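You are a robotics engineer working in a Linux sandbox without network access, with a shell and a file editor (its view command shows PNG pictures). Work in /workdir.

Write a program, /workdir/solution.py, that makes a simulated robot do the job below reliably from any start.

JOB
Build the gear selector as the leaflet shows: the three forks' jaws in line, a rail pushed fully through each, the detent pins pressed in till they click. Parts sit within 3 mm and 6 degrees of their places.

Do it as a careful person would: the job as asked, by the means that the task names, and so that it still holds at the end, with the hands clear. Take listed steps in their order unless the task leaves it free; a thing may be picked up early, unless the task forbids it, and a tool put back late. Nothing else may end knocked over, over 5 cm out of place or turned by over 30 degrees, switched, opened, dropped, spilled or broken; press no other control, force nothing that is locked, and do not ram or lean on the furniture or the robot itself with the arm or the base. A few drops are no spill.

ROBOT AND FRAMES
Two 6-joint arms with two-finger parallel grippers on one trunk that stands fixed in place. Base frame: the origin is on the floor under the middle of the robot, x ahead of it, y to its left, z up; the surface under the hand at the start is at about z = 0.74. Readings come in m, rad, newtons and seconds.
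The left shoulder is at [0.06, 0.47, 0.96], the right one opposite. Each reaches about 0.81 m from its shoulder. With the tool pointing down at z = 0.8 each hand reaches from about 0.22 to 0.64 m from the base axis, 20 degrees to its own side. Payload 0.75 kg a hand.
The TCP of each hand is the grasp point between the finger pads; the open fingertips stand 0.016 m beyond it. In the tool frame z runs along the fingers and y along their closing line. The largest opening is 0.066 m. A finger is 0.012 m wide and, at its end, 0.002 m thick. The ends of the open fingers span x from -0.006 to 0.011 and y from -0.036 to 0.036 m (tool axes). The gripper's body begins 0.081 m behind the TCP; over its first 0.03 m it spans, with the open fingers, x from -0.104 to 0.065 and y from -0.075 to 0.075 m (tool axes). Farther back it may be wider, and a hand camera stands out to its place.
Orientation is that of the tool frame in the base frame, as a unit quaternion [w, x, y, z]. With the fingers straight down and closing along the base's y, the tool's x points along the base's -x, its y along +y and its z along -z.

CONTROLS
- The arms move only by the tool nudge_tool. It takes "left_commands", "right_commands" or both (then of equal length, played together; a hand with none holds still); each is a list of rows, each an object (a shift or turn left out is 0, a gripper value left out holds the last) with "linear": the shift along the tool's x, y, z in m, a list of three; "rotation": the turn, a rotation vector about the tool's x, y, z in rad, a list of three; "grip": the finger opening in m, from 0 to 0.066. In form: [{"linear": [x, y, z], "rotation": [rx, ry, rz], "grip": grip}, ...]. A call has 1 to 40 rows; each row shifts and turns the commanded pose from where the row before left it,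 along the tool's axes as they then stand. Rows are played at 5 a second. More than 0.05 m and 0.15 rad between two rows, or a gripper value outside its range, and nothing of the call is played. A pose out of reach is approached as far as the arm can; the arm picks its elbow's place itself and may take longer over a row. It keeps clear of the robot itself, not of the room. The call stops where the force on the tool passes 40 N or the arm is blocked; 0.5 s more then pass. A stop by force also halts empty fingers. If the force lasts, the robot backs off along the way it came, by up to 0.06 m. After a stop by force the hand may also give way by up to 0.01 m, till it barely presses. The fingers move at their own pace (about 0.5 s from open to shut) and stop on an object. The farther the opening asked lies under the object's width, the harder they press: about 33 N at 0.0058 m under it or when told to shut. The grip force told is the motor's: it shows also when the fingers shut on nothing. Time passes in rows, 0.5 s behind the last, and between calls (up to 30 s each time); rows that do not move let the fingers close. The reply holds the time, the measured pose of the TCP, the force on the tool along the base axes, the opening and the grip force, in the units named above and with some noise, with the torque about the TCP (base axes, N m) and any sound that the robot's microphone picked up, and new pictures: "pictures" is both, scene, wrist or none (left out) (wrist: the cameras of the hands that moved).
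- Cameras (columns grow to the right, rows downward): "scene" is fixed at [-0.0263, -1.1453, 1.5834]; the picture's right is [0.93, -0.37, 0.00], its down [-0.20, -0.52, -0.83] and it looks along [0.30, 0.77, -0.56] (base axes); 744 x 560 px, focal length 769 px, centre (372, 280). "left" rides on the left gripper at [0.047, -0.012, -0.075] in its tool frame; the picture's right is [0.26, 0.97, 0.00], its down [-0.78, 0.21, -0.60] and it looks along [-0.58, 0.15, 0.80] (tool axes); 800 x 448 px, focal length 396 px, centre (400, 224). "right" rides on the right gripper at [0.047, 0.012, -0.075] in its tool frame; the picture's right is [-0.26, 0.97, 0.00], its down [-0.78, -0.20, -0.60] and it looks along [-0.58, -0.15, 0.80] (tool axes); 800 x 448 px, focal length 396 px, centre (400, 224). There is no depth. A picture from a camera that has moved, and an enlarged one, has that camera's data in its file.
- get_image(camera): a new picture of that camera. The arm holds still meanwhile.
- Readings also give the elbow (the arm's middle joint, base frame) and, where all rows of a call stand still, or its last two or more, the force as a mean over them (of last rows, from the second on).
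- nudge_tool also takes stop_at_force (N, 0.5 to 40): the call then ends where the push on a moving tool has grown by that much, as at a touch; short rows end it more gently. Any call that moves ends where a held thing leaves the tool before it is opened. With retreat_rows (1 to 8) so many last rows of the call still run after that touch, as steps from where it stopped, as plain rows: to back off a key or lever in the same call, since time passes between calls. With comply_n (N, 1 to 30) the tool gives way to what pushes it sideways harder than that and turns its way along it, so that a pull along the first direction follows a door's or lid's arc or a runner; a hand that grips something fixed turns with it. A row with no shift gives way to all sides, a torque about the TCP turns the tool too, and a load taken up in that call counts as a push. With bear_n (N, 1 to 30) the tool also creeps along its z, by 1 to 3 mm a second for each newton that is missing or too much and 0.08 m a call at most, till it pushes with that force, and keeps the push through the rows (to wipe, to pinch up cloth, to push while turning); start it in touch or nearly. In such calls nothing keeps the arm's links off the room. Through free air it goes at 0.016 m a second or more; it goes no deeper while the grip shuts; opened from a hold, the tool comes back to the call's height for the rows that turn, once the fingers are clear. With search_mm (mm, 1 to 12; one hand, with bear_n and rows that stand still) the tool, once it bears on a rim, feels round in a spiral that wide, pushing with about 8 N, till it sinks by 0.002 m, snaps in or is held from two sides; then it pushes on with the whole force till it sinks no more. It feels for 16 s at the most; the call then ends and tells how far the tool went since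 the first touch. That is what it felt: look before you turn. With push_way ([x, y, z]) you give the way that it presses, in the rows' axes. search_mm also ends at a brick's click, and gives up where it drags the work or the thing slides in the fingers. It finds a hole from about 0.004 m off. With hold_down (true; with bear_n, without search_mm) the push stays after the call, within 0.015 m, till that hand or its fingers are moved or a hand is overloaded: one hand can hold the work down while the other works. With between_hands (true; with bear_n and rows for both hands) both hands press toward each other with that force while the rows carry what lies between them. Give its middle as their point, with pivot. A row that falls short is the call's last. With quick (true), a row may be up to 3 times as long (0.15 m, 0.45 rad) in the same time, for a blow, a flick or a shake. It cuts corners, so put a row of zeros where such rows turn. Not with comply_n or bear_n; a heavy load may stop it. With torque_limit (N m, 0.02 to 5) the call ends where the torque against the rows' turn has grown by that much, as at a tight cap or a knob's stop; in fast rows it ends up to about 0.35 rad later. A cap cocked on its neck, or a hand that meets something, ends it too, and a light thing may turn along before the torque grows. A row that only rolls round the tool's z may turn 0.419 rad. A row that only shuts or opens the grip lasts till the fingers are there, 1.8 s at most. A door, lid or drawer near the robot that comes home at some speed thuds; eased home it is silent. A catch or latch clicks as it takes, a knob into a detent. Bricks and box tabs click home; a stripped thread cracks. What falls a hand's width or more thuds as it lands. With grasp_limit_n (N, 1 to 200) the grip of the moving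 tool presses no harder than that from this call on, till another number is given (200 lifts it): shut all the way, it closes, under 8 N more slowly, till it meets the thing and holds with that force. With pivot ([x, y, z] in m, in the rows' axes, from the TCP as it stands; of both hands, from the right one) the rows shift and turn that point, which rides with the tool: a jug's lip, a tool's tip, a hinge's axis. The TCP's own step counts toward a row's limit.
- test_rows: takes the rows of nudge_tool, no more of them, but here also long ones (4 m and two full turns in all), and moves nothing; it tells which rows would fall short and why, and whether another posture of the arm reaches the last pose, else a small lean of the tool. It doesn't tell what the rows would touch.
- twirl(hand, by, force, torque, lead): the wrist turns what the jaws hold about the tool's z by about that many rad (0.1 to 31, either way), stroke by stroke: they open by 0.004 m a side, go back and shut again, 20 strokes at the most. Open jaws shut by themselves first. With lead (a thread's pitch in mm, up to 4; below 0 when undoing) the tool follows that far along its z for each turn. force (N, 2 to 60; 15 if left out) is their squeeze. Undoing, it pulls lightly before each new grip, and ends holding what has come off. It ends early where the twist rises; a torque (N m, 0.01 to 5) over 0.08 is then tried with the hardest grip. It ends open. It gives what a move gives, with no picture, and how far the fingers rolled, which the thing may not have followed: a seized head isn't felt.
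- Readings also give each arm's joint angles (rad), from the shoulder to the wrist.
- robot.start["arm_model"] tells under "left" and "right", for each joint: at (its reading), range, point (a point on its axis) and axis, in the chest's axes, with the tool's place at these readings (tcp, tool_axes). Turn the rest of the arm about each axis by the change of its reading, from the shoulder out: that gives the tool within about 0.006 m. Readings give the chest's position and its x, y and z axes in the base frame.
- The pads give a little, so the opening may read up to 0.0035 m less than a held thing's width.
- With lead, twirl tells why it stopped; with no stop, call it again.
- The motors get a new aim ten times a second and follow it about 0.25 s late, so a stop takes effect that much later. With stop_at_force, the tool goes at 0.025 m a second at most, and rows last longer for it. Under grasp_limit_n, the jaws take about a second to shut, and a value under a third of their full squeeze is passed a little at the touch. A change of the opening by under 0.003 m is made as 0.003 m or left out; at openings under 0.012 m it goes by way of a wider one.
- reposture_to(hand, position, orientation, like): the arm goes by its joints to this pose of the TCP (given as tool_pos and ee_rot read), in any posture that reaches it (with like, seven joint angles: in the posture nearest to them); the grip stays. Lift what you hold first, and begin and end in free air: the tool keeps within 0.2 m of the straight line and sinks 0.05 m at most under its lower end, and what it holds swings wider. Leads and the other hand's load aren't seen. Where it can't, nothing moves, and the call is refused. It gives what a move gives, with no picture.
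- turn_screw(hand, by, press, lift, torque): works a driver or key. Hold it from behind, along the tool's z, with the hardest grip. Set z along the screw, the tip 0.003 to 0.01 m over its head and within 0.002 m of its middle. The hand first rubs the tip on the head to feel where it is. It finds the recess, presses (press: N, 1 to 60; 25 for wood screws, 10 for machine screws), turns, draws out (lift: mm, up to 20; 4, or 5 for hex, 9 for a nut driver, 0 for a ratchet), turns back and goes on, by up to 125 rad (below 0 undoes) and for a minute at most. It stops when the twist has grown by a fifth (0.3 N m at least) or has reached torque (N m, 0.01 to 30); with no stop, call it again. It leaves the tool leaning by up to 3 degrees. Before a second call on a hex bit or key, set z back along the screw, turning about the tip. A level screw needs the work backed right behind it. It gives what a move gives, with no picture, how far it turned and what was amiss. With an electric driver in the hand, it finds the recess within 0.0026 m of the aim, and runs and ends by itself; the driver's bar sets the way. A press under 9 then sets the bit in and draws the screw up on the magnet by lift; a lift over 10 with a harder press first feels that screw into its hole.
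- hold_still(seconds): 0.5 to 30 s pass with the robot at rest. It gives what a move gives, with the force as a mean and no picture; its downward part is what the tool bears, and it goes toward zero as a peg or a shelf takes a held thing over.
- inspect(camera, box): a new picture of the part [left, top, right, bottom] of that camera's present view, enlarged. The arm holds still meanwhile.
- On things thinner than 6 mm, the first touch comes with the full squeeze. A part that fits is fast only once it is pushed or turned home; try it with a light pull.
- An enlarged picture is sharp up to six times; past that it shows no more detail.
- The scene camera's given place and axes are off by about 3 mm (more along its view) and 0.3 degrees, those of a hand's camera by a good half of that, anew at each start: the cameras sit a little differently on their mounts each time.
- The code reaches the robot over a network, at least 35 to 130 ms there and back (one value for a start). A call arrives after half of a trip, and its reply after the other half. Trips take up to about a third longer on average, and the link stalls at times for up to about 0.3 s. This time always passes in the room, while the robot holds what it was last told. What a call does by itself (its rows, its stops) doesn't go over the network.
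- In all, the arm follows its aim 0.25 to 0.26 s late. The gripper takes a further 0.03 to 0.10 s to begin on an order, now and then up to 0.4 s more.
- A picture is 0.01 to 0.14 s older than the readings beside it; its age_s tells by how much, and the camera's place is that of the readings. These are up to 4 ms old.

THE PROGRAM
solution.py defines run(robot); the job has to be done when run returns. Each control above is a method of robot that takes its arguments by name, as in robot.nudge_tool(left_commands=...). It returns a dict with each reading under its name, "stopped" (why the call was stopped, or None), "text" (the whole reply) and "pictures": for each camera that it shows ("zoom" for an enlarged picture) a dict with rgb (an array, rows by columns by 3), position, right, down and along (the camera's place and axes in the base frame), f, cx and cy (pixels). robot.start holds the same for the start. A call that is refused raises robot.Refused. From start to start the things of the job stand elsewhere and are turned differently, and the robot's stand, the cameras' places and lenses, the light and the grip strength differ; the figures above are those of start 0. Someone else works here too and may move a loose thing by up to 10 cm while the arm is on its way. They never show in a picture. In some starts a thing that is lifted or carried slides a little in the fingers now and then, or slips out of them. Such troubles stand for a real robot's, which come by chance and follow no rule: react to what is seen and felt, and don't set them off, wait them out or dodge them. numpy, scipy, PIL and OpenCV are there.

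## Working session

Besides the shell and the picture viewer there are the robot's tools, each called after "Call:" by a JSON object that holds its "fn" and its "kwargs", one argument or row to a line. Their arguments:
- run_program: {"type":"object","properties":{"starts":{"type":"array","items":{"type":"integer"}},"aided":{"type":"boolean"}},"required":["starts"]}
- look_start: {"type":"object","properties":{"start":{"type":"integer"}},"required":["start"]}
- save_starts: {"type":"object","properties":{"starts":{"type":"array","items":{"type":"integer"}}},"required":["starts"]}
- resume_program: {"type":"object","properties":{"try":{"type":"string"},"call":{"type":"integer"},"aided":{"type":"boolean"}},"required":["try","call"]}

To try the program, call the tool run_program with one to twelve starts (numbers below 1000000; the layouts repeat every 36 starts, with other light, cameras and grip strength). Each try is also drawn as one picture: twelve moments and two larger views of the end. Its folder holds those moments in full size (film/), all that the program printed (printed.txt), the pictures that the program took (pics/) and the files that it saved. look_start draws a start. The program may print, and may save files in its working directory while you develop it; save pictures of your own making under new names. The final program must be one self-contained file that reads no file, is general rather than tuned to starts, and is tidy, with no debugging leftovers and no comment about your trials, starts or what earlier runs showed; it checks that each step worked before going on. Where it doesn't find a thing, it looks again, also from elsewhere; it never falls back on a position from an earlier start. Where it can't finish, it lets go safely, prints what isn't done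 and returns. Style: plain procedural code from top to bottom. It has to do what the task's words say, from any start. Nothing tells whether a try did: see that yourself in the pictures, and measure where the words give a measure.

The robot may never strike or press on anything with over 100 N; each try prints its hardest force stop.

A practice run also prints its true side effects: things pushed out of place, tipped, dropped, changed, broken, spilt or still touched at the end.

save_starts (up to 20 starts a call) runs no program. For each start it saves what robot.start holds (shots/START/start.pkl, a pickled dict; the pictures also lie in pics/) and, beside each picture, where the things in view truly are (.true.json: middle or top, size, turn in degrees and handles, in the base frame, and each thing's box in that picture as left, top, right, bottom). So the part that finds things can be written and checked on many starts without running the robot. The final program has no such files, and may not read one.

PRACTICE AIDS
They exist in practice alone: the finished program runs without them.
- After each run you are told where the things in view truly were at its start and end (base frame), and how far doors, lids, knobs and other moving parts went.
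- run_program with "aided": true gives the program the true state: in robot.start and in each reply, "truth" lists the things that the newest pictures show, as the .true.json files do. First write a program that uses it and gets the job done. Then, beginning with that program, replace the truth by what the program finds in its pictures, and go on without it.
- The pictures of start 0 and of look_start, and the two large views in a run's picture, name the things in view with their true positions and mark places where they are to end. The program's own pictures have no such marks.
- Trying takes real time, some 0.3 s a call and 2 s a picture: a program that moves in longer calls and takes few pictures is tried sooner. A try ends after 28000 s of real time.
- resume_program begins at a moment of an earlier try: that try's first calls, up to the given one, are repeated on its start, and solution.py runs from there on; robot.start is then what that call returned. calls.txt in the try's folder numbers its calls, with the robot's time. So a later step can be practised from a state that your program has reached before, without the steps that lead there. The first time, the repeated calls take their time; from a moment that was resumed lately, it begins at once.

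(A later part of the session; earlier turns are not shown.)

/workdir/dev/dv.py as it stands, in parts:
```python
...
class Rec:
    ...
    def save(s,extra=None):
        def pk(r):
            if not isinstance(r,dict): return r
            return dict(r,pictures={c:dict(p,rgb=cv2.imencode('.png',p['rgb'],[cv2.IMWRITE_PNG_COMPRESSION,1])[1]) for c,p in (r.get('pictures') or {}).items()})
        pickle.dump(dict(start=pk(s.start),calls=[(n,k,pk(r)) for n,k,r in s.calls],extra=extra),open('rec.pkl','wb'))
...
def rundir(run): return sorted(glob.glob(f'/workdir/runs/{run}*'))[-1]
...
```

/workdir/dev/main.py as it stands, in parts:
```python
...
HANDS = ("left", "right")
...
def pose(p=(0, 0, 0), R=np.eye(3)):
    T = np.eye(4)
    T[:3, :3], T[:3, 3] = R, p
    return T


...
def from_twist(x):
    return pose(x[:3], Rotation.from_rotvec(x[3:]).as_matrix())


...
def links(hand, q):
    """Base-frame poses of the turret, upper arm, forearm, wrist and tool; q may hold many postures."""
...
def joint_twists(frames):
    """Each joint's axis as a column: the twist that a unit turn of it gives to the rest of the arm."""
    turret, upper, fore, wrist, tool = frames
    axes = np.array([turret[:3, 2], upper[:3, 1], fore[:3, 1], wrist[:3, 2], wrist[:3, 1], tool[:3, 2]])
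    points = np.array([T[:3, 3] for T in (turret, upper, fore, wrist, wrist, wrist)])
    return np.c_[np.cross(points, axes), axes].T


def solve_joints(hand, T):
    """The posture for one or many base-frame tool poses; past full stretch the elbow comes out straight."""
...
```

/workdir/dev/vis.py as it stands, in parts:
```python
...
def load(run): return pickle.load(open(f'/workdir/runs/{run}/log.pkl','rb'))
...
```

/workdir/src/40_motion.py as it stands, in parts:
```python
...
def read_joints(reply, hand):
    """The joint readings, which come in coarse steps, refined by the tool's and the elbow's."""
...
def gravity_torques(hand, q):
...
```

```bash
cd /workdir; cat src/30_vision.py
```

```text
# ------------------------------------------------------------------------------------------------ vision

def make_view(camera, picture):
    """A picture with what is known of its camera, and with the arms as they stood."""
    rgb = picture["rgb"].astype(np.float32)
    red, green, blue = rgb.transpose(2, 0, 1)
    shades = np.dstack([rgb.mean(2), 1.5 * (red - green), blue - (red + green) / 2])
    view = Record(camera=camera, rgb=picture["rgb"], shades=cv2.GaussianBlur(shades, (0, 0), 0.6), f=picture["f"],
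                  centre=np.array([picture["cx"], picture["cy"]]), size=np.array(rgb.shape[1::-1]),
                  told=told_pose(picture), grain=None, maps=None)
    if camera in HANDS:
        view.reading = solve_joints(camera, view.told @ inv(S.mount[camera]))
    if S.base is not None:
        view.T, view.readings = predict_camera(view)[0], {hand: arm.reading for hand, arm in S.arm.items()}
        view.arms = np.concatenate([arm_boxes(hand) for hand in HANDS])
        view.arms[:, 4] += 1.5
        view.arms = view.arms[[box_distance(view.T[:3, 3], b[None]) > 1 for b in view.arms]]
    return view


def told_pose(picture):
    axes = np.c_[picture["right"], picture["down"], picture["along"]]
    return pose(1000 * np.array(picture["position"]), Rotation.from_matrix(axes).as_matrix())


def project(view, points):
    """Pixels and depths of world points."""
    inside = (points - view.T[:3, 3]) @ view.T[:3, :3]
    return view.centre + view.f * inside[..., :2] / np.maximum(inside[..., 2:], 1.0), inside[..., 2]


def pixel_rays(view, pixels):
    flat = (np.asarray(pixels, float) - view.centre) / view.f
    return unit(np.concatenate([flat, np.ones(flat.shape[:-1] + (1,))], -1) @ view.T[:3, :3].T)


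def in_picture(view, pixels, depths):
    return (depths > 25) & ((pixels > 4) & (pixels < view.size - 4)).all(-1)


def shown_edges(model, T, view, screens=None):
    """The edge samples of a model at T that a view should show, with their pixels and normals there."""
    edges = model.edges
    eye = carry(inv(T), view.T[:3, 3])
    sight = unit(eye - edges[:, 0])
    first, second = (sight * edges[:, 2]).sum(1), (sight * edges[:, 3]).sum(1)
    outline = first * second <= 0
    faced = np.where(edges[:, 5, 0] > 0, outline, (np.maximum(first, second) > 0.15) | (first == 0))
    faced &= abs((sight * edges[:, 1]).sum(1)) < 0.97
    edges, outline = edges[faced], outline[faced]
    points = carry(T, edges[:, 0])
    pixels, depths = project(view, points)
    keep = in_picture(view, pixels, depths)
    if screens is not None:
        lifted = edges[keep, 0] + 0.5 * (edges[keep, 2] + edges[keep, 3])
        keep[keep] = ~(hidden(lifted, eye, model.screens) | hidden(carry(T, lifted), view.T[:3, 3], screens))
    edges, points, pixels = edges[keep], points[keep], pixels[keep]
    normals = unit(project(view, points + 0.1 * edges[:, 1] @ T[:3, :3].T)[0] - pixels)[:, ::-1] * (1, -1)
    bright, outward = (np.sign(((project(view, points + 0.1 * side @ T[:3, :3].T)[0] - pixels) * normals).sum(1).round(6))
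                       for side in (edges[:, 4], edges[:, 2] + edges[:, 3]))
    return Record(points=edges[:, 0], pixels=pixels, normals=normals, bright=bright, outward=outward * outline[keep],
                  weight=np.where(outline[keep], 1.0, 0.5), scale=view.f / depths[keep])


def find_edges(view, shown, reach):
    """How far along its normal the likeliest edge lies from each sample, in pixels, and how clear it is."""
    step = max(0.5, reach / 16)
    offsets = np.arange(-reach - 2 * step, reach + 2.01 * step, step)
    across = shown.pixels[:, None] + offsets[:, None] * shown.normals[:, None] - 0.5
    profile = 0
    for aside in (-1.2, 0, 1.2):
        spots = (across + aside * max(1, step) * shown.normals[:, None, ::-1] * (1, -1)).astype(np.float32)
        profile = profile + cv2.remap(view.shades, spots, None, cv2.INTER_LINEAR, borderMode=cv2.BORDER_REPLICATE) / 3
    change = profile[:, 2:] - profile[:, :-2]
    slope = norm(change, axis=2)
    slope[shown.bright[:, None] * change[..., 0] < -0.5 * slope] = 0
    peak = (slope[:, 1:-1] >= slope[:, :-2]) & (slope[:, 1:-1] > slope[:, 2:])
    contrast = slope[:, 1:-1] / (profile[:, 2:-2, 0] + 40) / min(1, 2 * step)
    clear = peak * contrast ** 2 / (contrast ** 2 + 0.05 ** 2) * np.sqrt(np.minimum(contrast / 0.3, 1))
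    best = np.argmax(clear * np.exp(-1.5 * (offsets[2:-2] / reach) ** 2), 1)
    rows = np.arange(len(best))
    before, top, after = (slope[rows, best + k] for k in range(3))
    between = np.clip(0.5 * (before - after) / np.minimum(before - 2 * top + after, -1e-6), -1, 1)
    return offsets[best + 2] + step * between, clear[rows, best]


def fit(model, T, views, belief, screens, reaches, slack=0.01):
    """Moves a model from T onto the edges that the views show; belief is the information held about T.

    Each view may be off sideways by about the slack, and may show things a little fat or thin. Gives the
    pose, the information that the views add, and for each view the edge found and the edge looked for.
    """
    start, faults = T, np.zeros((len(views), 3))
    information, found, sought = np.zeros((6, 6)), np.zeros(len(views)), np.zeros(len(views))
    for reach in reaches:
        matches = []
        for k, view in enumerate(views):
            shown = shown_edges(model, T, view, np.concatenate([screens, view.arms]))
            if len(shown.points) >= 8:
                shown.effects = np.c_[shown.normals, shown.outward] * shown.scale[:, None]
                shown.pixels = shown.pixels + (shown.effects @ faults[k])[:, None] * shown.normals
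                shown.reach = max(2.5, reach * np.median(shown.scale))
                offsets, shown.clear = find_edges(view, shown, shown.reach)
                matches.append((k, shown, (shown.pixels * shown.normals).sum(1) + offsets))
        for _ in range(3):
            information, pull, found, sought, ties = np.zeros((6, 6)), np.zeros(6), 0 * found, 0 * sought, []
            for k, shown, target in matches:
                into = inv(views[k].T) @ T
                inside = carry(into, shown.points)
                flat = inside[:, :2] / inside[:, 2:]
                miss = target - ((views[k].centre + views[k].f * flat) * shown.normals).sum(1)
                slope = views[k].f / inside[:, 2:] * np.c_[shown.normals, -(shown.normals * flat).sum(1)] @ into[:3, :3]
                J = np.c_[slope, np.cross(shown.points, slope), shown.effects]
                rest = (miss - shown.effects @ faults[k]) / shown.reach
                weight = shown.weight * shown.clear / (1 + (rest / 0.3) ** 2)
                weight *= min(1, 40 / max(weight.sum(), 1)) / (0.5 ** 2 + (0.25 * shown.scale) ** 2)
                A = J.T @ (np.c_[J, miss] * weight[:, None])
                tie = np.linalg.solve(A[6:, 6:9] + np.diag(np.array([slack, slack, 0.15]) ** -2), np.delete(A[6:], (6, 7, 8), 1))
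                information += A[:6, :6] - A[:6, 6:9] @ tie[:, :6]
                pull += A[:6, 9] - A[:6, 6:9] @ tie[:, 6]
                found[k], sought[k] = shown.weight @ (shown.clear * np.exp(-0.5 * (rest / 0.45) ** 2)), shown.weight.sum()
                ties.append((k, tie))
            step = np.linalg.solve(information + belief, pull + belief @ to_twist(inv(T) @ start))
            T = T @ from_twist(step)
            for k, tie in ties:
                faults[k] = tie @ np.r_[-step, 1]
    return Record(T=T, information=information, found=found, sought=sought, count=sought.sum(),
                  quality=found.sum() / max(sought.sum(), 1))


def believe(*spreads):
    """The information about a pose whose shifts (mm) and turns (degrees) are known so well."""
    return np.diag(1 / (np.array(spreads) * (1, 1, 1, DEG, DEG, DEG)) ** 2)


def grain(view):
    """The direction of the edges about each pixel, as a vector of twice their normal's angle."""
    if view.grain is None:
        smooth = cv2.GaussianBlur(view.shades, (0, 0), 0.7)
        gx, gy = cv2.Sobel(smooth, -1, 1, 0) / 8, cv2.Sobel(smooth, -1, 0, 1) / 8
        doubled = np.dstack([(gx * gx - gy * gy).sum(2), 2 * (gx * gy).sum(2)])
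        size = norm(doubled, axis=2) + 1e-6
        contrast = size / (smooth[..., 0] + 40) ** 2
        view.grain = cv2.GaussianBlur(doubled * (contrast / (contrast + 0.03 ** 2) / size)[..., None], (0, 0), 1.5)
    return view.grain


def agreement(view, pixels, normals):
    """How well the picture's edges at these pixels lie across these normals, from -1 to 1."""
    spots = np.clip(pixels, 0, view.size - 1).astype(int)
    there = grain(view)[spots[..., 1], spots[..., 0]] * in_picture(view, pixels, np.inf)[..., None]
    return there[..., 0] * (normals[..., 0] ** 2 - normals[..., 1] ** 2) + there[..., 1] * 2 * normals.prod(-1)


# ------------------------------------------------------------------------------------------- calibration
# The unknown errors: the base's place in the world, each arm's joint offsets, each camera's seat.

JOINT_ERRORS = {"left": slice(6, 12), "right": slice(12, 18)}
CAMERA_ERRORS = {"left": slice(18, 24), "right": slice(24, 30), "scene": slice(30, 36)}
ERROR_SPREADS = np.r_[15, 15, 1.5, 3e-4, 3e-4, 0.03, [0.04] * 12, ([2.0] * 3 + [0.004] * 3) * 2, 4, 4, 8, [0.006] * 3]
MODEL_SLACK = np.diag(np.repeat([0.25, 0.0008], 3) ** 2)


def predict_camera(view):
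    """A view's world pose by the calibration, and how a change of each error would move it."""
    J = np.zeros((6, len(S.errors)))
    J[:, :6] = np.eye(6)
    T = view.told
    if view.camera in HANDS:
        frames = links(view.camera, view.reading + S.errors[JOINT_ERRORS[view.camera]])
        J[:, JOINT_ERRORS[view.camera]] = adjoint(S.base) @ joint_twists(frames)
        T = frames[-1] @ S.mount[view.camera]
    T = S.base @ T @ from_twist(S.errors[CAMERA_ERRORS[view.camera]])
    J[:, CAMERA_ERRORS[view.camera]] = adjoint(T)
    return T, J


def calibrate():
    """Solves for the errors from all the views that were placed against the fixtures."""
    for _ in range(4):
        information = np.diag(ERROR_SPREADS ** -2.0)
        pull = -information @ S.errors
        for fix in S.fixes:
            T, J = predict_camera(fix)
            miss = to_twist(fix.T @ inv(T))
            weight = fix.weight / (1 + miss @ fix.weight @ miss / 30) if fix.used else fix.weight
            fix.used = True
            information += J.T @ weight @ J
            pull += J.T @ weight @ miss
        S.covariance = inv(information)
        S.errors = S.errors + S.covariance @ pull
        S.base = from_twist(S.errors[:6]) @ S.first_base


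def swing_onto_fixtures(view, reach=70):
    """Turns a view whose aim is only roughly known till the fixtures' edges meet the picture's."""
    field = np.pad(grain(view), ((reach, reach), (reach, reach), (0, 0)))
    start, best = view.T, (0, view.T)
    for roll, closer in product(np.arange(-6, 7, 2) * DEG, (-10, 0, 10)):
        view.T = start @ shift(z=closer) @ turn(2, roll)
        shown = shown_edges(FIXTURES, np.eye(4), view, view.arms)
        score = np.zeros((2 * reach + 1, 2 * reach + 1), np.float32)
        for (x, y), (a, b) in zip(shown.pixels[::2].astype(int), shown.normals[::2]):
            score += field[y:y + len(score), x:x + len(score)] @ np.float32([a * a - b * b, 2 * a * b])
        if score.max() > best[0]:
            middle = shown.pixels.mean(0)
            moved = middle + np.unravel_index(score.argmax(), score.shape)[::-1] - reach
            swing = np.cross(pixel_rays(view, moved), pixel_rays(view, middle)) @ view.T[:3, :3]
            best = (score.max(), view.T @ from_twist(np.r_[NOTHING, swing]))
    view.T = best[1]


def localise(view, keep=False):
    """Places a view against the fixtures if it shows enough of them, and adds it to the calibration."""
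    predicted, J = predict_camera(view)
    covariance = J @ S.covariance @ J.T + 4 * MODEL_SLACK
    doubt = np.sqrt(np.trace(covariance[:3, :3]))
    if doubt > 6 and view.camera in HANDS:
        swing_onto_fixtures(view)
    reaches = (8, 6, 4, 3, 2, 1.2, 0.8) if doubt > 3 else (2.5, 1.5, 0.8)
    result = fit(FIXTURES, np.eye(4), [view], inv(covariance), part_screens(), reaches)
    view.quality, view.count = result.quality, result.count
    view.placed = result.count >= 60 and result.quality >= 0.3
    if not view.placed:
        view.T = predicted
        return view
    view.T = inv(result.T) @ view.T
    weight = inv(inv(result.information + believe(1e3, 1e3, 1e3, 90, 90, 90)) + MODEL_SLACK)
    S.fixes.append(Record(camera=view.camera, told=view.told, reading=getattr(view, "reading", None), T=view.T,
                          weight=weight, used=False))
    if not keep:
        calibrate()
    return view


def find_housing(picture):
    """Seeks the fixtures over the whole bench in the scene picture, and starts the calibration there."""
    view = make_view("scene", picture)
    view.T, best = view.told, (0, None)
    shifts = np.array([(x, y, 0) for x in np.arange(-180, 181, 4.0) for y in np.arange(-280, 281, 4.0)])
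    for yaw in np.arange(-12, 13, 3) * DEG:
        T = shift(420, 0, BENCH_HEIGHT) @ turn(2, yaw)
        shown = shown_edges(FIXTURES, T, view, np.zeros((0, 5, 3)))
        score = sum(agreement(view, project(view, point + shifts)[0], normal)
                    for point, normal in zip(carry(T, shown.points[::9]), shown.normals[::9]))
        if score.max() > best[0]:
            best = (score.max(), pose(shifts[score.argmax()]) @ T)
    S.base = S.first_base = inv(best[1])
    S.errors, S.covariance, S.fixes = np.zeros(36), np.diag(ERROR_SPREADS ** 2), []
    return localise(make_view("scene", picture))


def part_screens(but=None):
    return np.concatenate([np.zeros((0, 5, 3))] + [carry_boxes(part.T, MODELS[part.kind].screens)
                                                    for part in S.parts if part is not but])
```

```bash
cd /workdir; cat src/60_find.py; cat dev/dv.py; cat tmp/p1.txt; ps aux | grep python | head
```

```text
# ------------------------------------------------------------------------------------- finding the parts

WANTED = {"cranked fork": 2, "straight fork": 1, "rail": 3, "pin": 3}
BENCH_AREA = np.array([(205, -660), (790, 660)])
GOOD_FIT = 0.35
THINNING = {"cranked fork": 3, "straight fork": 3, "rail": 3, "pin": 1}
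APART = {"cranked fork": 15 * DEG, "straight fork": 15 * DEG, "rail": 3 * DEG, "pin": 40 * DEG}


def on_bench(points):
    flat = carry(inv(S.base), points)[..., :2]
    return ((flat > BENCH_AREA[0]) & (flat < BENCH_AREA[1])).all(-1)


def rays_down_to(view, pixels, height):
    """Where the rays through pixels come down to a height; far away for those that never do."""
    rays = pixel_rays(view, pixels)
    return view.T[:3, 3] + rays * ((height - view.T[2, 3]) / np.minimum(rays[..., 2], -0.05))[..., None]


def colour_maps(view):
    """Which pixels show the bench and what is on it, and which of those are yellow or black."""
    if view.maps is None:
        grid = np.stack(np.meshgrid(*(np.arange(3, size, 6) for size in view.size)), -1)
        ground = rays_down_to(view, grid, 0).reshape(-1, 3)

        def covered(boxes):
            cells = hidden(ground + Z, view.T[:3, 3], boxes).reshape(grid.shape[:2]).astype(np.uint8)
            return cv2.resize(cv2.dilate(cells, np.ones((3, 3))), tuple(view.size), interpolation=cv2.INTER_NEAREST) > 0

        free, plate = ~covered(view.arms), covered(FIXTURES.boxes[:1])
        rgb = cv2.GaussianBlur(view.rgb, (0, 0), 1.0) / S.white.get(view.camera, np.ones(3)) + 3
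        red, green, blue = rgb.transpose(2, 0, 1)
        bench = free & (green > 1.1 * red) & (green > 0.95 * blue)
        level = np.median(rgb[bench].mean(1)) if bench.any() else 100
        yellow = (np.minimum(red, green) - blue > 0.16 * (red + blue)) & (red > 0.97 * green) & (red > 0.45 * level)
        black = (rgb.mean(2) < 0.75 * level) & (green < 1.14 * red + 2) & ~yellow
        black = cv2.morphologyEx(black.astype(np.uint8), cv2.MORPH_CLOSE, np.ones((4, 4))) > 0
        view.maps = Record(free=free, yellow=yellow & free, black=black & free, plate=plate)
    return view.maps


def balance_white(views):
    """Takes each camera's colour cast from the grey metal of the housing."""
    spots = np.array([(x, y, z) for x in range(-50, 51, 5) for y, z in ((-95, 54.8), (88, 60.1), (-80, FLOOR), (0, FLOOR), (45, FLOOR))])
    colours = {}
    for view in views:
        pixels, depths = project(view, spots)
        seen = in_picture(view, pixels, depths) & ~hidden(spots, view.T[:3, 3], view.arms)
        colours.setdefault(view.camera, []).extend(view.rgb[tuple(pixels[seen, ::-1].astype(int).T)] + 1.0)
    S.white = {camera: 3 * np.median(found / np.sum(found, 1, keepdims=True), 0) for camera, found in colours.items() if len(found) > 20}


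def find_spots(views, colour, size):
    """Places in space at which the views agree on a patch of this colour and about this size, best first."""
    lines, screens = [], all_screens()
    for view in views:
        maps = colour_maps(view)
        mask = getattr(maps, colour) & ~(maps.plate & (colour == "black"))
        _, _, stats, middles = cv2.connectedComponentsWithStats(cv2.morphologyEx(mask.astype(np.uint8), cv2.MORPH_OPEN, np.ones((2, 2))))
        for area, middle in zip(stats[1:, 4], middles[1:] + 0.5):
            line = rays_down_to(view, middle, np.arange(3.0, 130.0, 2.0))
            share = area / (size * view.f / project(view, line)[1]) ** 2
            line = line[on_bench(line) & (share > 0.15) & (share < 3.5)]
            line = line[~hidden(line, view.T[:3, 3], screens)]
            if len(line):
                lines.append(line)
    if not lines:
        return []
    points = np.concatenate(lines)
    votes = -0.004 * abs(points[:, 2] - 9)
    for view in views:
        maps = colour_maps(view)
        pixels, depths = project(view, points)
        seen = in_picture(view, pixels, depths)
        seen[seen] = ~hidden(points[seen], view.T[:3, 3], screens)
        at = tuple(pixels[seen, ::-1].astype(int).T)
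        inside = cv2.distanceTransform(getattr(maps, colour).astype(np.uint8), cv2.DIST_L2, 3)[at] * depths[seen] / view.f
        votes[seen] += maps.free[at] * np.where(inside > 0, 0.5 + np.minimum(1.2 * inside / size, 0.5), -0.7)
    ends = np.cumsum([len(line) for line in lines])
    best = [end - len(line) + votes[end - len(line):end].argmax() for line, end in zip(lines, ends)]
    spots = []
    for k in sorted(best, key=lambda k: -votes[k]):
        if (votes[k] > 0.5 and all(norm(points[k] - spot) > 10 for spot in spots) and box_distance(points[k], screens) > 2.5
                and box_distance(points[k], leaflet_boxes()) > 15):
            spots.append(points[k])
    return spots


def leaflet_boxes():
    return carry_boxes(S.base, LEAFLET_GUESS) if S.leaflet is None else carry_boxes(S.leaflet, LEAFLET.boxes)


def all_screens(but=None):
    leaflet = [] if S.leaflet is None else [leaflet_boxes()]
    return np.concatenate([FIXTURES.screens, part_screens(but)] + leaflet)


def guesses_for_forks(first, second):
    for kind, crank in (("cranked fork", 38), ("straight fork", 0)):
        for a, b in ((first, second), (second, first))[:1 + bool(crank)]:
            upright = along_z((a + b) / 2, b - a, np.cross(b - a, Z)) @ turn(1, -90 * DEG)
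            for roll in np.arange(0, 360, 10) * DEG:
                yield kind, upright @ turn(0, roll) @ shift(-crank, 0, -101)


def guesses_for_pin(spot):
    ways = [(np.cos(a), np.sin(a), rise) for a in np.arange(0, 360, 15) * DEG for rise in (0, -0.3)] + [Z, -Z]
    return [("pin", along_z(spot, way, np.cross(Z, way) + 1e-6 * Y) @ shift(z=-10)) for way in ways]


def guesses_for_rail(spot):
    for a, height in product(np.arange(0, 360, 1.5) * DEG, (6, 20)):
        way = np.array([np.cos(a), np.sin(a), (height - spot[2]) / 210])
        yield "rail", along_z(spot, way, np.cross(Z, way)) @ shift(z=-KNOB_LENGTH / 2)


def gap_under(kind, T, but=None):
    """How far a part at T is from touching anything; below 0 if it would be inside something."""
    others = [carry_boxes(part.T, MODELS[part.kind].screens) for part in S.parts if part is not but]
    return box_distance(carry(T, MODELS[kind].edges[::3, 0]), np.concatenate([FIXTURES.boxes, carry_boxes(S.base, ROOM[:1])] + others)).min()


def fit_part(kind, T, views, belief, but=None, reaches=(4, 2.5, 1.5, 1.0, 0.8)):
    if MODELS[kind].round:
        belief = belief + np.diag([0, 0, 0, 0, 0, 1e8])
    return fit(MODELS[kind], T, views, belief, all_screens(but), reaches, slack=0.35)


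NUDGES = np.array(list(product(np.arange(-4, 5, 2), np.arange(-4, 5, 2), (-2.5, 0, 2.5))))


def rough_fit(kind, T, views):
    """How well a guess agrees with the views after the best small shift, and the guess so shifted."""
    sparse = Record(edges=MODELS[kind].edges[::THINNING[kind]])
    score, total = 0, 20 / THINNING[kind]
    for view in views:
        shown = shown_edges(sparse, T, view)
        moved = project(view, T[:3, 3] + NUDGES)[0] - project(view, T[:3, 3])[0]
        score = score + agreement(view, shown.pixels + moved[:, None], shown.normals) @ shown.weight
        total += shown.weight.sum()
    return score.max() / total, kind, pose(NUDGES[score.argmax()]) @ T


def best_guess(guesses, spot, views, but=None):
    """Fits the few guesses that agree best with the sharpest views of a spot, and gives the best fit."""
    def sharpness(view):
        pixel, depth = project(view, spot)
        seen = in_picture(view, pixel, depth) and not hidden(spot[None], view.T[:3, 3], np.concatenate([view.arms, screens]))[0]
        return view.f / depth if seen else 0

    screens = all_screens(but)
    sharp = [view for view in sorted(views, key=sharpness, reverse=True)[:6] if sharpness(view) > 0]
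    scored = [rough_fit(kind, T, sharp[:4]) for kind, T in guesses if sharp and carry(T, MODELS[kind].edges[::20, 0])[:, 2].min() > -9]
    fits, tried = [], []
    for score, kind, T in sorted(scored, key=lambda entry: -entry[0]):
        if len(tried) == 5 or score < 0.1 or any(kind == other and norm(to_twist(inv(U) @ T)[3:]) < APART[kind] for other, U in tried):
            continue
        tried.append((kind, T))
        result = fit_part(kind, T, sharp, believe(3, 3, 3, 8, 8, 8), but, (3.5, 2.5, 1.5, 1.0, 0.8))
        if result.count > 25 and abs(gap_under(kind, result.T, but)) < 3.5:
            fits.append(Record(kind=kind, T=result.T, quality=result.quality, done=False, exact=False, relayed=False, handy=False, plain=0))
    return max(fits, key=lambda part: part.quality, default=None)


def middle_of(part):
    return carry(part.T, MODELS[part.kind].middle)


def missing(*kinds):
    return sum(WANTED[kind] - sum(part.kind == kind for part in S.parts) for kind in kinds or WANTED)


def detect_parts(views):
    """Adds the parts that the views show and that aren't known yet."""
    def unexplained(spot):
        return all(box_distance(spot, carry_boxes(part.T, MODELS[part.kind].boxes)) > 4 for part in S.parts)

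    def take(candidates):
        for part, spot in sorted((c for c in candidates if c[0] is not None), key=lambda c: -c[0].quality):
            if part.quality > GOOD_FIT and missing(part.kind) and unexplained(spot) and unexplained(middle_of(part)):
                S.parts.append(part)

    if missing("cranked fork", "straight fork", "pin"):
        yellow = [spot for spot in find_spots(views, "yellow", 16) if unexplained(spot)][:16]
        if missing("cranked fork", "straight fork"):
            take([(best_guess(guesses_for_forks(a, b), (a + b) / 2, views), a) for k, a in enumerate(yellow)
                  for b in yellow[:k] if abs(norm(a - b) - 67) < 6])
        if missing("pin"):
            take([(best_guess(guesses_for_pin(spot), spot, views), spot) for spot in yellow if unexplained(spot) and spot[2] < 80])
    if missing("rail"):
        black = [spot for spot in find_spots(views, "black", 21) if unexplained(spot) and spot[2] < 80][:10]
        take([(best_guess(guesses_for_rail(spot), spot, views), spot) for spot in black])


def find_leaflet(views):
    """The pose of the standing leaflet, or None."""
    shifts = np.array([(x, y, 0) for x in np.arange(480, 790, 4.0) for y in np.arange(-450, 451, 4.0)]) @ S.base[:3, :3].T
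    best = (0, None)
    for yaw in np.arange(-24, 25, 2) * DEG:
        T, score = S.base @ shift(z=BENCH_HEIGHT) @ turn(2, yaw), 0
        for view, edge in product(views[:1], LEAFLET.edges[::6]):
            points = carry(T, edge[0]) + shifts
            pixels = project(view, points)[0]
            normals = unit(project(view, points + T[:3, :3] @ edge[1])[0] - pixels)[:, ::-1] * (1, -1)
            score = score + agreement(view, pixels, normals)
        if score.max() > best[0]:
            best = (score.max(), pose(shifts[score.argmax()]) @ T)
    result = fit(LEAFLET, best[1], views, believe(20, 20, 0.3, 0.05, 0.05, 5), FIXTURES.screens, (10, 7, 5, 3))
    return result.T if result.quality > GOOD_FIT else None


def times_seen(points, views):
    """In how many views each point shows sharply enough for a part to be found there."""
    counts = np.zeros(len(points))
    for view in views:
        pixels, depths = project(view, points)
        counts += (in_picture(view, pixels, depths) & (view.f / np.maximum(depths, 1) > 0.75)
                   & ~hidden(points, view.T[:3, 3], np.concatenate([view.arms, all_screens()])))
    return counts


def scene_tiles():
    """Enlarged scene pictures that together show the bench."""
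    view = picture_from("scene")
    corners = project(view, carry(S.base, np.array([(x, y, BENCH_HEIGHT + z) for x in (230, 720) for y in (-500, 500) for z in (0, 110)])))[0]
    low, high = np.maximum(corners.min(0), 0), np.minimum(corners.max(0), view.size)
    return [enlarge(view, [*(low + (high - low) * start), *(low + (high - low) * (np.array(start) + 0.55))])
            for start in product((0, 0.45), repeat=2)]


def look_where_unseen(views, tried):
    """A hand's view of the stretch of bench that the views have shown least, if any is left."""
    points = carry(S.base, np.array([(x, y, BENCH_HEIGHT + 10) for x in range(240, 721, 30) for y in range(-540, 541, 30)], float))
    if S.leaflet is not None:
        points = points[box_distance(points, carry_boxes(S.leaflet, LEAFLET.boxes)) > 10]
    lack = np.maximum(3 - times_seen(points, views), 0) ** 2
    while True:
        worth = np.exp(-(norm(points[:, None] - points, axis=2) / 110) ** 2) @ lack
        for target in tried:
            worth *= 1 - np.exp(-(norm(points - target, axis=1) / 70) ** 2)
        if worth.max() < 3:
            return []
        target = points[worth.argmax()]
        tried.append(target)
        hand = nearer_hand(target)
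        park(OTHER[hand])
        if look_at(hand, target, 340, Z + 0.4 * np.array([np.cos(2.4 * len(tried)), np.sin(2.4 * len(tried)), 0])):
            return [picture_from(hand)]


def nearer_hand(point):
    return min(HANDS, key=lambda hand: norm(carry(S.base, SHOULDER[hand]) - point))


import sys,pickle,json,glob,time,os
sys.path.insert(0,'/workdir/dev')
import numpy as np, cv2
import main as M
from main import *
from vis import mont
np.set_printoptions(linewidth=200,suppress=True,precision=2)
def start_of(n): return pickle.load(open(f'/workdir/shots/{n%36}/start.pkl','rb'))
def truth_of(n):
    out={}
    for f in glob.glob(f'/workdir/shots/{n%36}/pics/*.true.json'):
        for t in json.load(open(f))['things']: out[(t['name'],)+tuple(t['centre'])]=t
    return list(out.values())
def origin_of(n):
    c=min((t['centre'] for t in truth_of(n) if t['name']=='cranked fork'),key=lambda c:c[0])
    return np.array([c[0]*1e3-85,c[1]*1e3-235.5,740])
def draw(view,items,sc=1,occl=True):
    im=cv2.resize(view.rgb,None,fx=sc,fy=sc,interpolation=cv2.INTER_CUBIC)
    for model,T in items:
        sh=shown_edges(model,T,view,view.arms if occl else None)
        for p,w in zip(sh.pixels,sh.weight): cv2.circle(im,tuple(int(a) for a in np.round((p*sc-.5)*8)),8,(255,0,0) if w==1 else (0,80,255),-1,cv2.LINE_AA,3)
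    return im
def drawboxes(im,view,boxes,col=(255,255,0),sc=1):
    for b in boxes:
        C=np.array([b[3]+(np.array(s)*b[4])@b[:3] for s in product((-1,1),repeat=3)]); u,z=project(view,C)
        for i in range(8):
            for k in(1,2,4):
                if i&k==0 and z[i]>5 and z[i|k]>5: cv2.line(im,tuple(int(a) for a in u[i]*sc),tuple(int(a) for a in u[i|k]*sc),col,1,cv2.LINE_AA)
    return im
class Rec:
    def __init__(s,robot):
        s._r=robot; s.start=robot.start; s.Refused=robot.Refused; s.calls=[]
    def __getattr__(s,name):
        def f(**k):
            try: r=getattr(s._r,name)(**k)
            except s.Refused as e: s.calls.append((name,k,e.args)); raise
            s.calls.append((name,k,r)); return r
        return f
    def save(s,extra=None):
        def pk(r):
            if not isinstance(r,dict): return r
            return dict(r,pictures={c:dict(p,rgb=cv2.imencode('.png',p['rgb'],[cv2.IMWRITE_PNG_COMPRESSION,1])[1]) for c,p in (r.get('pictures') or {}).items()})
        pickle.dump(dict(start=pk(s.start),calls=[(n,k,pk(r)) for n,k,r in s.calls],extra=extra),open('rec.pkl','wb'))
class End(BaseException): pass
def unpk(r): return dict(r,pictures={c:dict(p,rgb=cv2.imdecode(p['rgb'],1)) for c,p in r['pictures'].items()})
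def rundir(run): return sorted(glob.glob(f'/workdir/runs/{run}*'))[-1]
class Replay:
    class Refused(Exception): pass
    def __init__(s,run=None,stop=None,start=None):
        if start is not None: s.start=start; return
        d=pickle.load(open(rundir(run)+'/rec.pkl','rb')); s.start=unpk(d['start']); s.calls=d['calls']; s.i=0; s.stop=stop or len(s.calls); s.extra=d['extra']; s.n=int(rundir(run).split('start')[-1])
    def __getattr__(s,name):
        def f(**k):
            if s.i>=s.stop or s.calls[s.i][0]!=name: raise End(s.i,name)
            r=s.calls[s.i][2]; s.i+=1
            if not isinstance(r,dict): raise s.Refused(*r)
            return unpk(r)
        return f
def ncall(): return len(getattr(S.robot,'calls',[])) if 'i' not in vars(S.robot) else S.robot.i
D6=np.array([1,1,1,57.3,57.3,57.3])
def verbose():
    if hasattr(M,'_v'): return
    M._v=1
    def patch(name,after=None,before=None):
        f=getattr(M,name)
        def g(*a,**k):
            fr=sys._getframe(1); pre=before(fr,*a,**k) if before else None
            try: r=f(*a,**k)
            except Trouble as e:
                if not hasattr(e,'told'): e.told=1; LOG('TROUBLE in',name,ncall(),e)
                raise
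            if after: after(fr,pre,r,*a,**k)
            return r
        setattr(M,name,g)
    def loc(fr,T0,v,*a,**k):
        d=to_twist(inv(T0)@v.T); LOG('  view call',ncall()-1,v.camera,'q %.2f n %d'%(v.quality,v.count),'corr %.1fmm %.2fdeg'%(norm(d[:3]),norm(d[3:])/DEG))
    patch('localise',loc,lambda fr,v,**k: predict_camera(v)[0])
    def st(fr,pre,r,hand,*a,**k):
        L=fr.f_locals
        if fr.f_code.co_name=='creep': logstep(hand,L['end'],L['way'],L['key'],L['behind'],LAST[0])
        else: LOG('    stir',ncall()-1,(carry(tool_pose(hand),L['key'])-L['start']).round(1),np.round(LAST[0][hand+'_ft_force']))
    patch('steer',st)
    patch('lean_on',lambda fr,pre,r,h,key,f: LOG('    lean',ncall()-1,carry(tool_pose(h),key).round(1),'F',S.arm[h].force.round(),'lag',((S.arm[h].reading-S.arm[h].aim)*1e3).round(),'q',(S.arm[h].reading*1e3).round()))
    def nt(fr,pre,r,*a):
        LAST[0]=r
        if sound(r): LOG('  SOUND',ncall()-1,sound(r))
    patch('note',nt)
    def snap(fr,*a):
        if isinstance(S.robot,Rec): pickle.dump({k:v for k,v in vars(S).items() if k!='robot'},open('snap%d.pkl'%ncall(),'wb'))
    patch('work_on',None,snap)
    def fp(fr,pre,r,kind,T,views,belief,but=None,*a,**k):
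        who=fr.f_code.co_name
        if who=='<genexpr>': who=fr.f_back.f_code.co_name
        if who in('refit','measure_held'):
            d=to_twist(inv(but.T)@r.T) if who=='refit' else to_twist(inv(tool_pose(fr.f_locals['hand']))@r.T@but.grasp)
            LOG(' ',who,ncall(),kind,'q %.2f n %d doubt %.2f'%(r.quality,r.count,doubt_about(but,r.information+belief)[0]),(d*D6).round(1),' '.join('%s%.2f'%(v.camera[0],f/max(s,1)) for v,f,s in zip(views,r.found,r.sought)))
        if who=='check_bench' and r.quality<0.75*but.plain: LOG('  bench',kind,'q %.2f n %d was %.2f'%(r.quality,r.count,but.plain))
    patch('fit_part',fp)
    patch('survey',lambda *a,**k: inventory(),lambda *a,**k: LOG('SURVEY',ncall()))
    patch('make_move',None,lambda fr,m: LOG('MOVE',ncall(),describe(m),'cpu %d'%time.process_time()))
    for n in('push_rail','press_pin'): patch(n,None,lambda fr,*a,n=n: LOG(n.upper(),ncall()))
    def ex(fr,pre,r,part):
        near=min((p for p in PLACES if p.kind==part.kind),key=lambda p: norm(p.T[:3,3]-part.T[:3,3]))
        LOG(' examined',ncall(),part.kind,middle_of(part).round(1),part.T[:3,2].round(3),'short',shortfall(part,near),(part.T[:3,3]-near.T[:3,3]).round(1) if shortfall(part,near) is not None else '')
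    patch('examine',ex)
    patch('set_grip',lambda fr,pre,r,hand,o: LOG(' grip',ncall()-1,hand,o,'->',round(r,1)))
    patch('creep',lambda fr,pre,r,*a,**k: LOG(' crept',ncall()-1,fr.f_code.co_name,'left %.1f'%r))
    for n in('next_move','tidy_up','take_hold','set_down','check_bench'): patch(n)
VIEWS=[]; LAST=[None]
LOGF=[None]
def LOG(*a):
    if LOGF[0] is None: print(*a)
    else: print(*a,file=LOGF[0],flush=True)
def wrap(body):
    def run(robot):
        r=Rec(robot); LOGF[0]=open('log.txt','w'); verbose(); VIEWS.clear()
        try: body(r)
        finally: r.save()
    return run
def resumed(run,call,then=None):
    def body(robot):
        S.__dict__.update(pickle.load(open(rundir(run)+'/snap%d.pkl'%call,'rb'))); S.robot=robot; robot.start=unpk(pickle.load(open(rundir(run)+'/rec.pkl','rb'))['start']); robot.calls+=[('',{},None)]*call
        for p in S.parts: p.relayed=getattr(p,'relayed',False); p.handy=getattr(p,'handy',False)
        S.clicked=False
        (then or M.assemble)()
    return wrap(body)
def replay(body,run,stop=None,quiet=False):
    r=Replay(run,stop); VIEWS.clear()
    verbose()
    if quiet: LOGF[0]=open(os.devnull,'w')
    try: body(r)
    except End as e: print('replay ended',e.args)
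    LOGF[0]=None
    return r
def truth_parts(things,origin):
    out=[]
    for t in things:
        c=np.array(t['centre'])*1e3-origin; yaw=t['yaw']*DEG; d=np.array([np.cos(yaw),np.sin(yaw),0]); n=t['name']
        if n=='cranked fork': out.append(Record(kind=n,T=pose(c)@turn(2,yaw+np.pi/2)@shift(-30.5,0,-55)))
        elif n=='straight fork':
            T=pose(c)@turn(2,yaw+np.pi/2)@shift(z=-55)
            out.append(Record(kind=n,T=T,tilt=t['tilt']))
        elif n=='shift rail':
            if c[2]<8.4: d[2]=0.0145
            out.append(Record(kind='rail',T=along_z(c,-d,np.cross(Z,d))@shift(z=-112.5)))
        elif n=='detent pin': out.append(Record(kind='pin',T=along_z(c,d,np.cross(Z,d))@shift(z=-14)))
    for p in out: p.done=p.clicked=p.exact=p.relayed=p.handy=False; p.plain=0; p.quality=1
    return out
def ortho(v,T,x0,x1,z0,z1,y=0,sc=6,step=5,gamma=0.8):
    a,b=np.meshgrid(np.arange(x0,x1,1/sc),np.arange(z1,z0,-1/sc)); u,_=project(v,carry(T,np.dstack([a,0*a+y,b])))
    im=cv2.remap(np.uint8(255*(v.rgb/255)**gamma),(u[...,0]-.5).astype('f'),(u[...,1]-.5).astype('f'),cv2.INTER_CUBIC)
    for x in range(x0,x1,step):
        for z in range(z1,z0,-step): cv2.circle(im,((x-x0)*sc,(z1-z)*sc),2 if x%10==0 and z%10==0 else 1,(255,0,0),-1)
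    for x in range(x0,x1,10): cv2.putText(im,str(x),((x-x0)*sc,12),0,.45,(255,255,0))
    for z in range(z1,z0,-10): cv2.putText(im,str(z),(0,(z1-z)*sc),0,.45,(255,255,0))
    return im
def load_det(n):
    d=pickle.load(open(f'/workdir/tmp/det{n}.pkl','rb'))
    S.base,S.errors,S.white,S.arm,S.mount=d['base'],d['errors'],d['white'],d['arm'],d['mount']; S.parts=[]; S.leaflet=None
    return d['views'],d['first']
def compare(n,parts=None):
    tp=truth_parts(truth_of(n),origin_of(n)); parts=S.parts if parts is None else parts; out=[]
    mid=lambda p: carry(p.T,MODELS[p.kind].middle)
    used=set()
    for t in tp:
        c=[(norm(mid(p)-mid(t)),k) for k,p in enumerate(parts) if p.kind==t.kind]
        if not c or min(c)[0]>40: out.append('%s MISSING@%s'%(t.kind[:3],mid(t).round())); continue
        d,k=min(c); p=parts[k]; used.add(k)
        ax=2 if MODELS[p.kind].round else 0
        a=np.degrees(np.arccos(np.clip(p.T[:3,ax]@t.T[:3,ax],-1,1)))
        if p.kind=='straight fork': a=min(a,180-a)
        out.append('%s %.1f/%.0f q%.2f'%(t.kind[:3],d,a,p.quality))
    for k,p in enumerate(parts):
        if k not in used: out.append('EXTRA %s@%s q%.2f'%(p.kind[:3],mid(p).round(),p.quality))
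    return ' | '.join(out)
LEAF=pickle.load(open('/workdir/dev/leaf.pkl','rb'))
def true_leaflet(n): return pose(-origin_of(n))@LEAF[n%36]
def views_of(run,stop=None,log=False,hook=None):
    """re-localise every picture of a run, whatever the moves were"""
    d=pickle.load(open(rundir(run)+'/rec.pkl','rb')); begin(Replay(start=unpk(d['start']))); out=[]
    for i,(name,k,r) in enumerate(d['calls'][:stop]):
        if not isinstance(r,dict): continue
        if 'left_opening' in r: note(r)
        if r.get('pictures'):
            r=unpk(r)
            for c,p in r['pictures'].items():
                cam=k['camera'] if c=='zoom' else c
                if S.base is None: v=find_housing(p)
                else:
                    v=make_view(cam,p); T0=v.T; v=M.localise(v); dd=to_twist(inv(T0)@v.T)
                    if log: print(len(out),'call',i,cam,'q %.2f n %d corr %.1fmm %.2fdeg'%(v.quality,v.count,norm(dd[:3]),norm(dd[3:])/DEG))
                v.call=i; out.append(v)
                if hook: hook(v,len(out)-1)
    return out
def fake_state(n):
    """a world with the true parts of layout n, arms parked"""
    begin(Replay(start=start_of(n))); S.base=S.first_base=pose(-origin_of(n)); S.fixes=[]
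    S.parts=truth_parts(truth_of(n),origin_of(n))
    S.leaflet=true_leaflet(n)
    for h in HANDS: S.arm[h].reading=S.arm[h].parked=choose_parking(h)
def describe(m):
    t=m.take.T@m.take.grasp.T; l=m.leave.T@m.leave.grasp.T
    return '%s %s%s c%.1f(%.1f+%.1f) w%d tilt %d/%d'%(m.part.kind[:3],m.take.hand[0],'' if m.station.home else ' RELAY',m.cost,m.take.cost,m.leave.cost,m.take.grasp.width,np.degrees(np.arccos(-t[2,2])),np.degrees(np.arccos(min(1,-l[2,2]))))

def logstep(hand,end,way,key,asked,reply):
    d=carry(tool_pose(hand),key)-carry(end,key); left=-d@way; r=to_twist(tool_pose(hand)@inv(end))[3:]*1e3
    LOG('    step %d behind %.1f left %.1f side'%(ncall()-1,asked,left),(d+left*way).round(1),'rot',r.round(),'F',np.round(reply[hand+'_ft_force'],0),reply['stopped'] or '')
def sound(reply):
    return ' '.join(l for l in reply['text'].split('\n') if 'sound' in l.lower() or 'heard' in l.lower() or 'thud' in l.lower())
def inventory():
    for p in S.parts: LOG('part',p.kind,middle_of(p).round(1),p.T[:3,2].round(2),'%.2f'%p.quality)
def joint_log(run):
    """per nudge/reposture call: (call, hand, aim, reading before, reading after, rows, reply text)"""
    d=pickle.load(open(rundir(run)+'/rec.pkl','rb')); out=[]; cmd={}; rd=read_joints
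    last={h:rd(d['start'],h) for h in HANDS}
    for i,(name,k,r) in enumerate(d['calls']):
        if not isinstance(r,dict): continue
        if name=='reposture_to':
            w,x,y,z=k['orientation']; cmd[k['hand']]=pose(np.array(k['position'])*1e3,Rotation.from_quat([x,y,z,w]).as_matrix())
        if name=='nudge_tool':
            for h in HANDS:
                if h+'_commands' in k and h in cmd:
                    for row in k[h+'_commands']:
                        cmd[h]=cmd[h]@from_twist(np.r_[np.array(row.get('linear',[0,0,0]))*1e3,row.get('rotation',[0,0,0])])
                    if r['stopped'] or 'bear_n' in k: del cmd[h]
                    else: out.append(Record(call=i,hand=h,aim=solve_joints(h,cmd[h]),before=last[h],after=rd(r,h),rows=len(k[h+'_commands']),opening=r[h+'_opening'],t=r['t'],force=np.array(r[h+'_ft_force'])))
        if 'left_opening' in r: last={h:rd(r,h) for h in HANDS}
    return out
0 cpu 59 pr~8 cl3 sl5 cl~6 cr3 rr1 rr1 rl~7 rr2 pl3 pr3 pl5
9 cpu 67 cl3 sl3 cl~6 cr3 rr1 rr2 rr2 pl~8 pl3 pl~12 pl3 FAIL pin []
10 cpu 67 rr~3 cl3 sl3 cl~7 cr3 rr1 rr1 rr~5 rr1 pr4 pr~5 pr3 pl~7 pl3
13 cpu 55 cl3 sr3 cr5 rr1 rr2 rr2 pl3 pl3 pr~16 pr3
24 cpu 85 cl3 sl3 cl~6 cr3 rr1 rr2 rr2 pl~5 pl3 pl~10 pl3 pl~14 pl3
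26 cpu 64 pr~18 cl3 sl4 cl~6 cr3 rr1 rr2 rr~7 rr1 pl3 pl4 pl~8 pl3
33 cpu 46 cl3 sr4 cl~6 cr3 rr1 rr2 rr~3 rr1 pl3 pl4 pl4
agent     5669  0.0  0.1   5260  4196 ?        S    01:43   0:00 sh -c echo 0 9 10 13 24 26 33 34 35 | xargs -P1 -n1 python dev/t43.py
agent     5673  0.0  0.0   3528  2412 ?        S    01:43   0:00 xargs -P1 -n1 python dev/t43.py
agent     5834  0.0  0.0   4320  2632 ?        S    01:51   0:00 grep python
```

```bash
cd /workdir; export OMP_NUM_THREADS=1 OPENBLAS_NUM_THREADS=1; cat > dev/t50.py <<'E'
from dv import *
rows=[]
for run in ('022_start3','022_start5','021_start2','026_start3','025_start3'):
    d=pickle.load(open(rundir(run)+'/rec.pkl','rb')); cmd={}
    for i,(name,k,r) in enumerate(d['calls']):
        if not isinstance(r,dict): continue
        if name=='reposture_to':
            w,x,y,z=k['orientation']; cmd[k['hand']]=pose(np.array(k['position'])*1e3,Rotation.from_quat([x,y,z,w]).as_matrix())
        if name=='nudge_tool':
            for h in HANDS:
                if h+'_commands' in k and h in cmd:
                    for row in k[h+'_commands']:
                        cmd[h]=cmd[h]@from_twist(np.r_[np.array(row.get('linear',[0,0,0]))*1e3,row.get('rotation',[0,0,0])])
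                    if r['stopped'] or 'bear_n' in k: del cmd[h]; continue
                    q=read_joints(r,h); fr=links(h,q); F=np.array(r[h+'_ft_force']); Mo=np.array(r[h+'_torque'])
                    tau=np.r_[F/1000,np.cross(fr[-1][:3,3],F)/1000+Mo]@joint_twists(fr)
                    rows.append(np.r_[q-solve_joints(h,cmd[h]),tau,gravity_torques(h,q),h=='left',int(run[-1])])
    del d
R=np.array(rows); np.save('tmp/comp.npy',R); print(R.shape)
for sel,nm in ((R[:,18]==1,'left'),(R[:,18]==0,'right')):
  for j in range(6):
    A=np.c_[R[sel,6+j],R[sel,12+j],np.ones(sel.sum())]; b=R[sel,j]*1e3; w=np.ones(len(b))
    for _ in range(10):
        c=np.linalg.lstsq(A*w[:,None],b*w,rcond=None)[0]; res=b-A@c; w=1/np.sqrt(1+(res/3)**2)
    print(nm,j,'mrad/Nm ext %.2f grav %.2f const %.2f'%tuple(c),'res med %.2f'%np.median(abs(res)),'tau sd %.2f'%R[sel,6+j].std(),'p90',np.percentile(abs(R[sel,6+j]),90).round(2))
E
python dev/t50.py; python - <<'E'
import pickle
d=pickle.load(open('/workdir/runs/026_start3/rec.pkl','rb'))
print(d['calls'][1322][1], d['calls'][1322][2]['text'])
E
```

```text
{'left_commands': [{'linear': [np.float64(-0.0018), np.float64(-0.0001), np.float64(0.0008)], 'rotation': [np.float64(-0.0), np.float64(-0.0), np.float64(-0.0)]}, {}]} t: 2178.3
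left_tool_pos: [0.4539, 0.001, 0.8223]
left_ee_rot: [0.096, 0.83, -0.107, 0.539]
left_ft_force: [-7.6, 11.8, 7.0]
left_torque: [0.12, 0.22, -0.1]
left_opening: 0.0165
left_gripper_force: 32.8
left_joint angles: [1.084, 0.829, 0.0, 1.55, -1.864, 0.738, -0.759]
left_elbow: [0.182, 0.2392, 1.1191]
right_tool_pos: [0.5491, -0.0807, 0.9276]
right_ee_rot: [-0.477, 0.807, 0.344, 0.06]
right_ft_force: [-1.5, -1.0, 1.2]
right_torque: [-0.09, -0.01, 0.08]
right_opening: 0.066
right_gripper_force: 0.0
right_joint angles: [0.401, 0.997, 0.0, 0.702, 1.014, 1.4, 2.571]
right_elbow: [0.3222, -0.3591, 1.0728]
left joints allow a turn about the tool's z of: [2.269, -3.665]
chest position: [-0.0003, 0.0003, 0.9597]
chest axes: [[1.0, 0.0, 0.0002], [0.0, 1.0, -0.0001], [-0.0002, 0.0001, 1.0]]Traceback (most recent call last):
  File "/workdir/dev/t50.py", line 4, in <module>
    d=pickle.load(open(rundir(run)+'/rec.pkl','rb')); cmd={}
                  ~~~~^^^^^^^^^^^^^^^^^^^^^^^^^^^^^
FileNotFoundError: [Errno 2] No such file or directory: '/workdir/runs/021_start2/rec.pkl'
```

```bash
cd /workdir; export OMP_NUM_THREADS=1 OPENBLAS_NUM_THREADS=1; ls runs/*/rec.pkl; sed -i "s/'021_start2',//" dev/t50.py; python dev/t50.py; df -h /workdir | tail -1
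```

```text
runs/011_start4/rec.pkl
runs/012_start4/rec.pkl
runs/013_start4/rec.pkl
runs/014_start0/rec.pkl
runs/014_start10/rec.pkl
runs/014_start14/rec.pkl
runs/014_start21/rec.pkl
runs/014_start29/rec.pkl
runs/014_start8/rec.pkl
runs/015_start16/rec.pkl
runs/015_start2/rec.pkl
runs/016_start4/rec.pkl
runs/017_start4/rec.pkl
runs/018_start4/rec.pkl
runs/019_start16/rec.pkl
runs/019_start2/rec.pkl
runs/020_start2/rec.pkl
runs/022_start3/rec.pkl
runs/022_start5/rec.pkl
runs/023_start5/rec.pkl
runs/024_start3/rec.pkl
runs/025_start3/rec.pkl
runs/026_start3/rec.pkl
(957, 20)
left 0 mrad/Nm ext 0.75 grav 0.00 const 0.26 res med 2.25 tau sd 0.64 p90 1.05
left 1 mrad/Nm ext -0.31 grav -0.41 const 9.83 res med 3.26 tau sd 1.49 p90 1.97
left 2 mrad/Nm ext 3.71 grav 2.44 const -4.33 res med 3.57 tau sd 1.87 p90 2.6
left 3 mrad/Nm ext -1.46 grav 18.32 const 0.35 res med 2.89 tau sd 0.19 p90 0.29
left 4 mrad/Nm ext -0.09 grav 2.63 const 3.07 res med 3.32 tau sd 1.22 p90 2.01
left 5 mrad/Nm ext 9.93 grav 0.00 const -0.24 res med 3.94 tau sd 0.04 p90 0.06
right 0 mrad/Nm ext 5.56 grav 0.00 const -2.62 res med 2.85 tau sd 1.12 p90 1.57
right 1 mrad/Nm ext 1.03 grav -0.37 const 7.70 res med 2.76 tau sd 1.49 p90 2.01
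right 2 mrad/Nm ext 3.23 grav 0.37 const 2.88 res med 2.72 tau sd 2.35 p90 3.93
right 3 mrad/Nm ext 9.94 grav 6.19 const 0.59 res med 2.48 tau sd 0.47 p90 0.66
right 4 mrad/Nm ext -0.64 grav 0.43 const 1.98 res med 3.32 tau sd 1.27 p90 2.24
right 5 mrad/Nm ext 64.11 grav 0.00 const -1.65 res med 3.14 tau sd 0.09 p90 0.16
/dev/vda        252G  6.8G   75G   9% /
```

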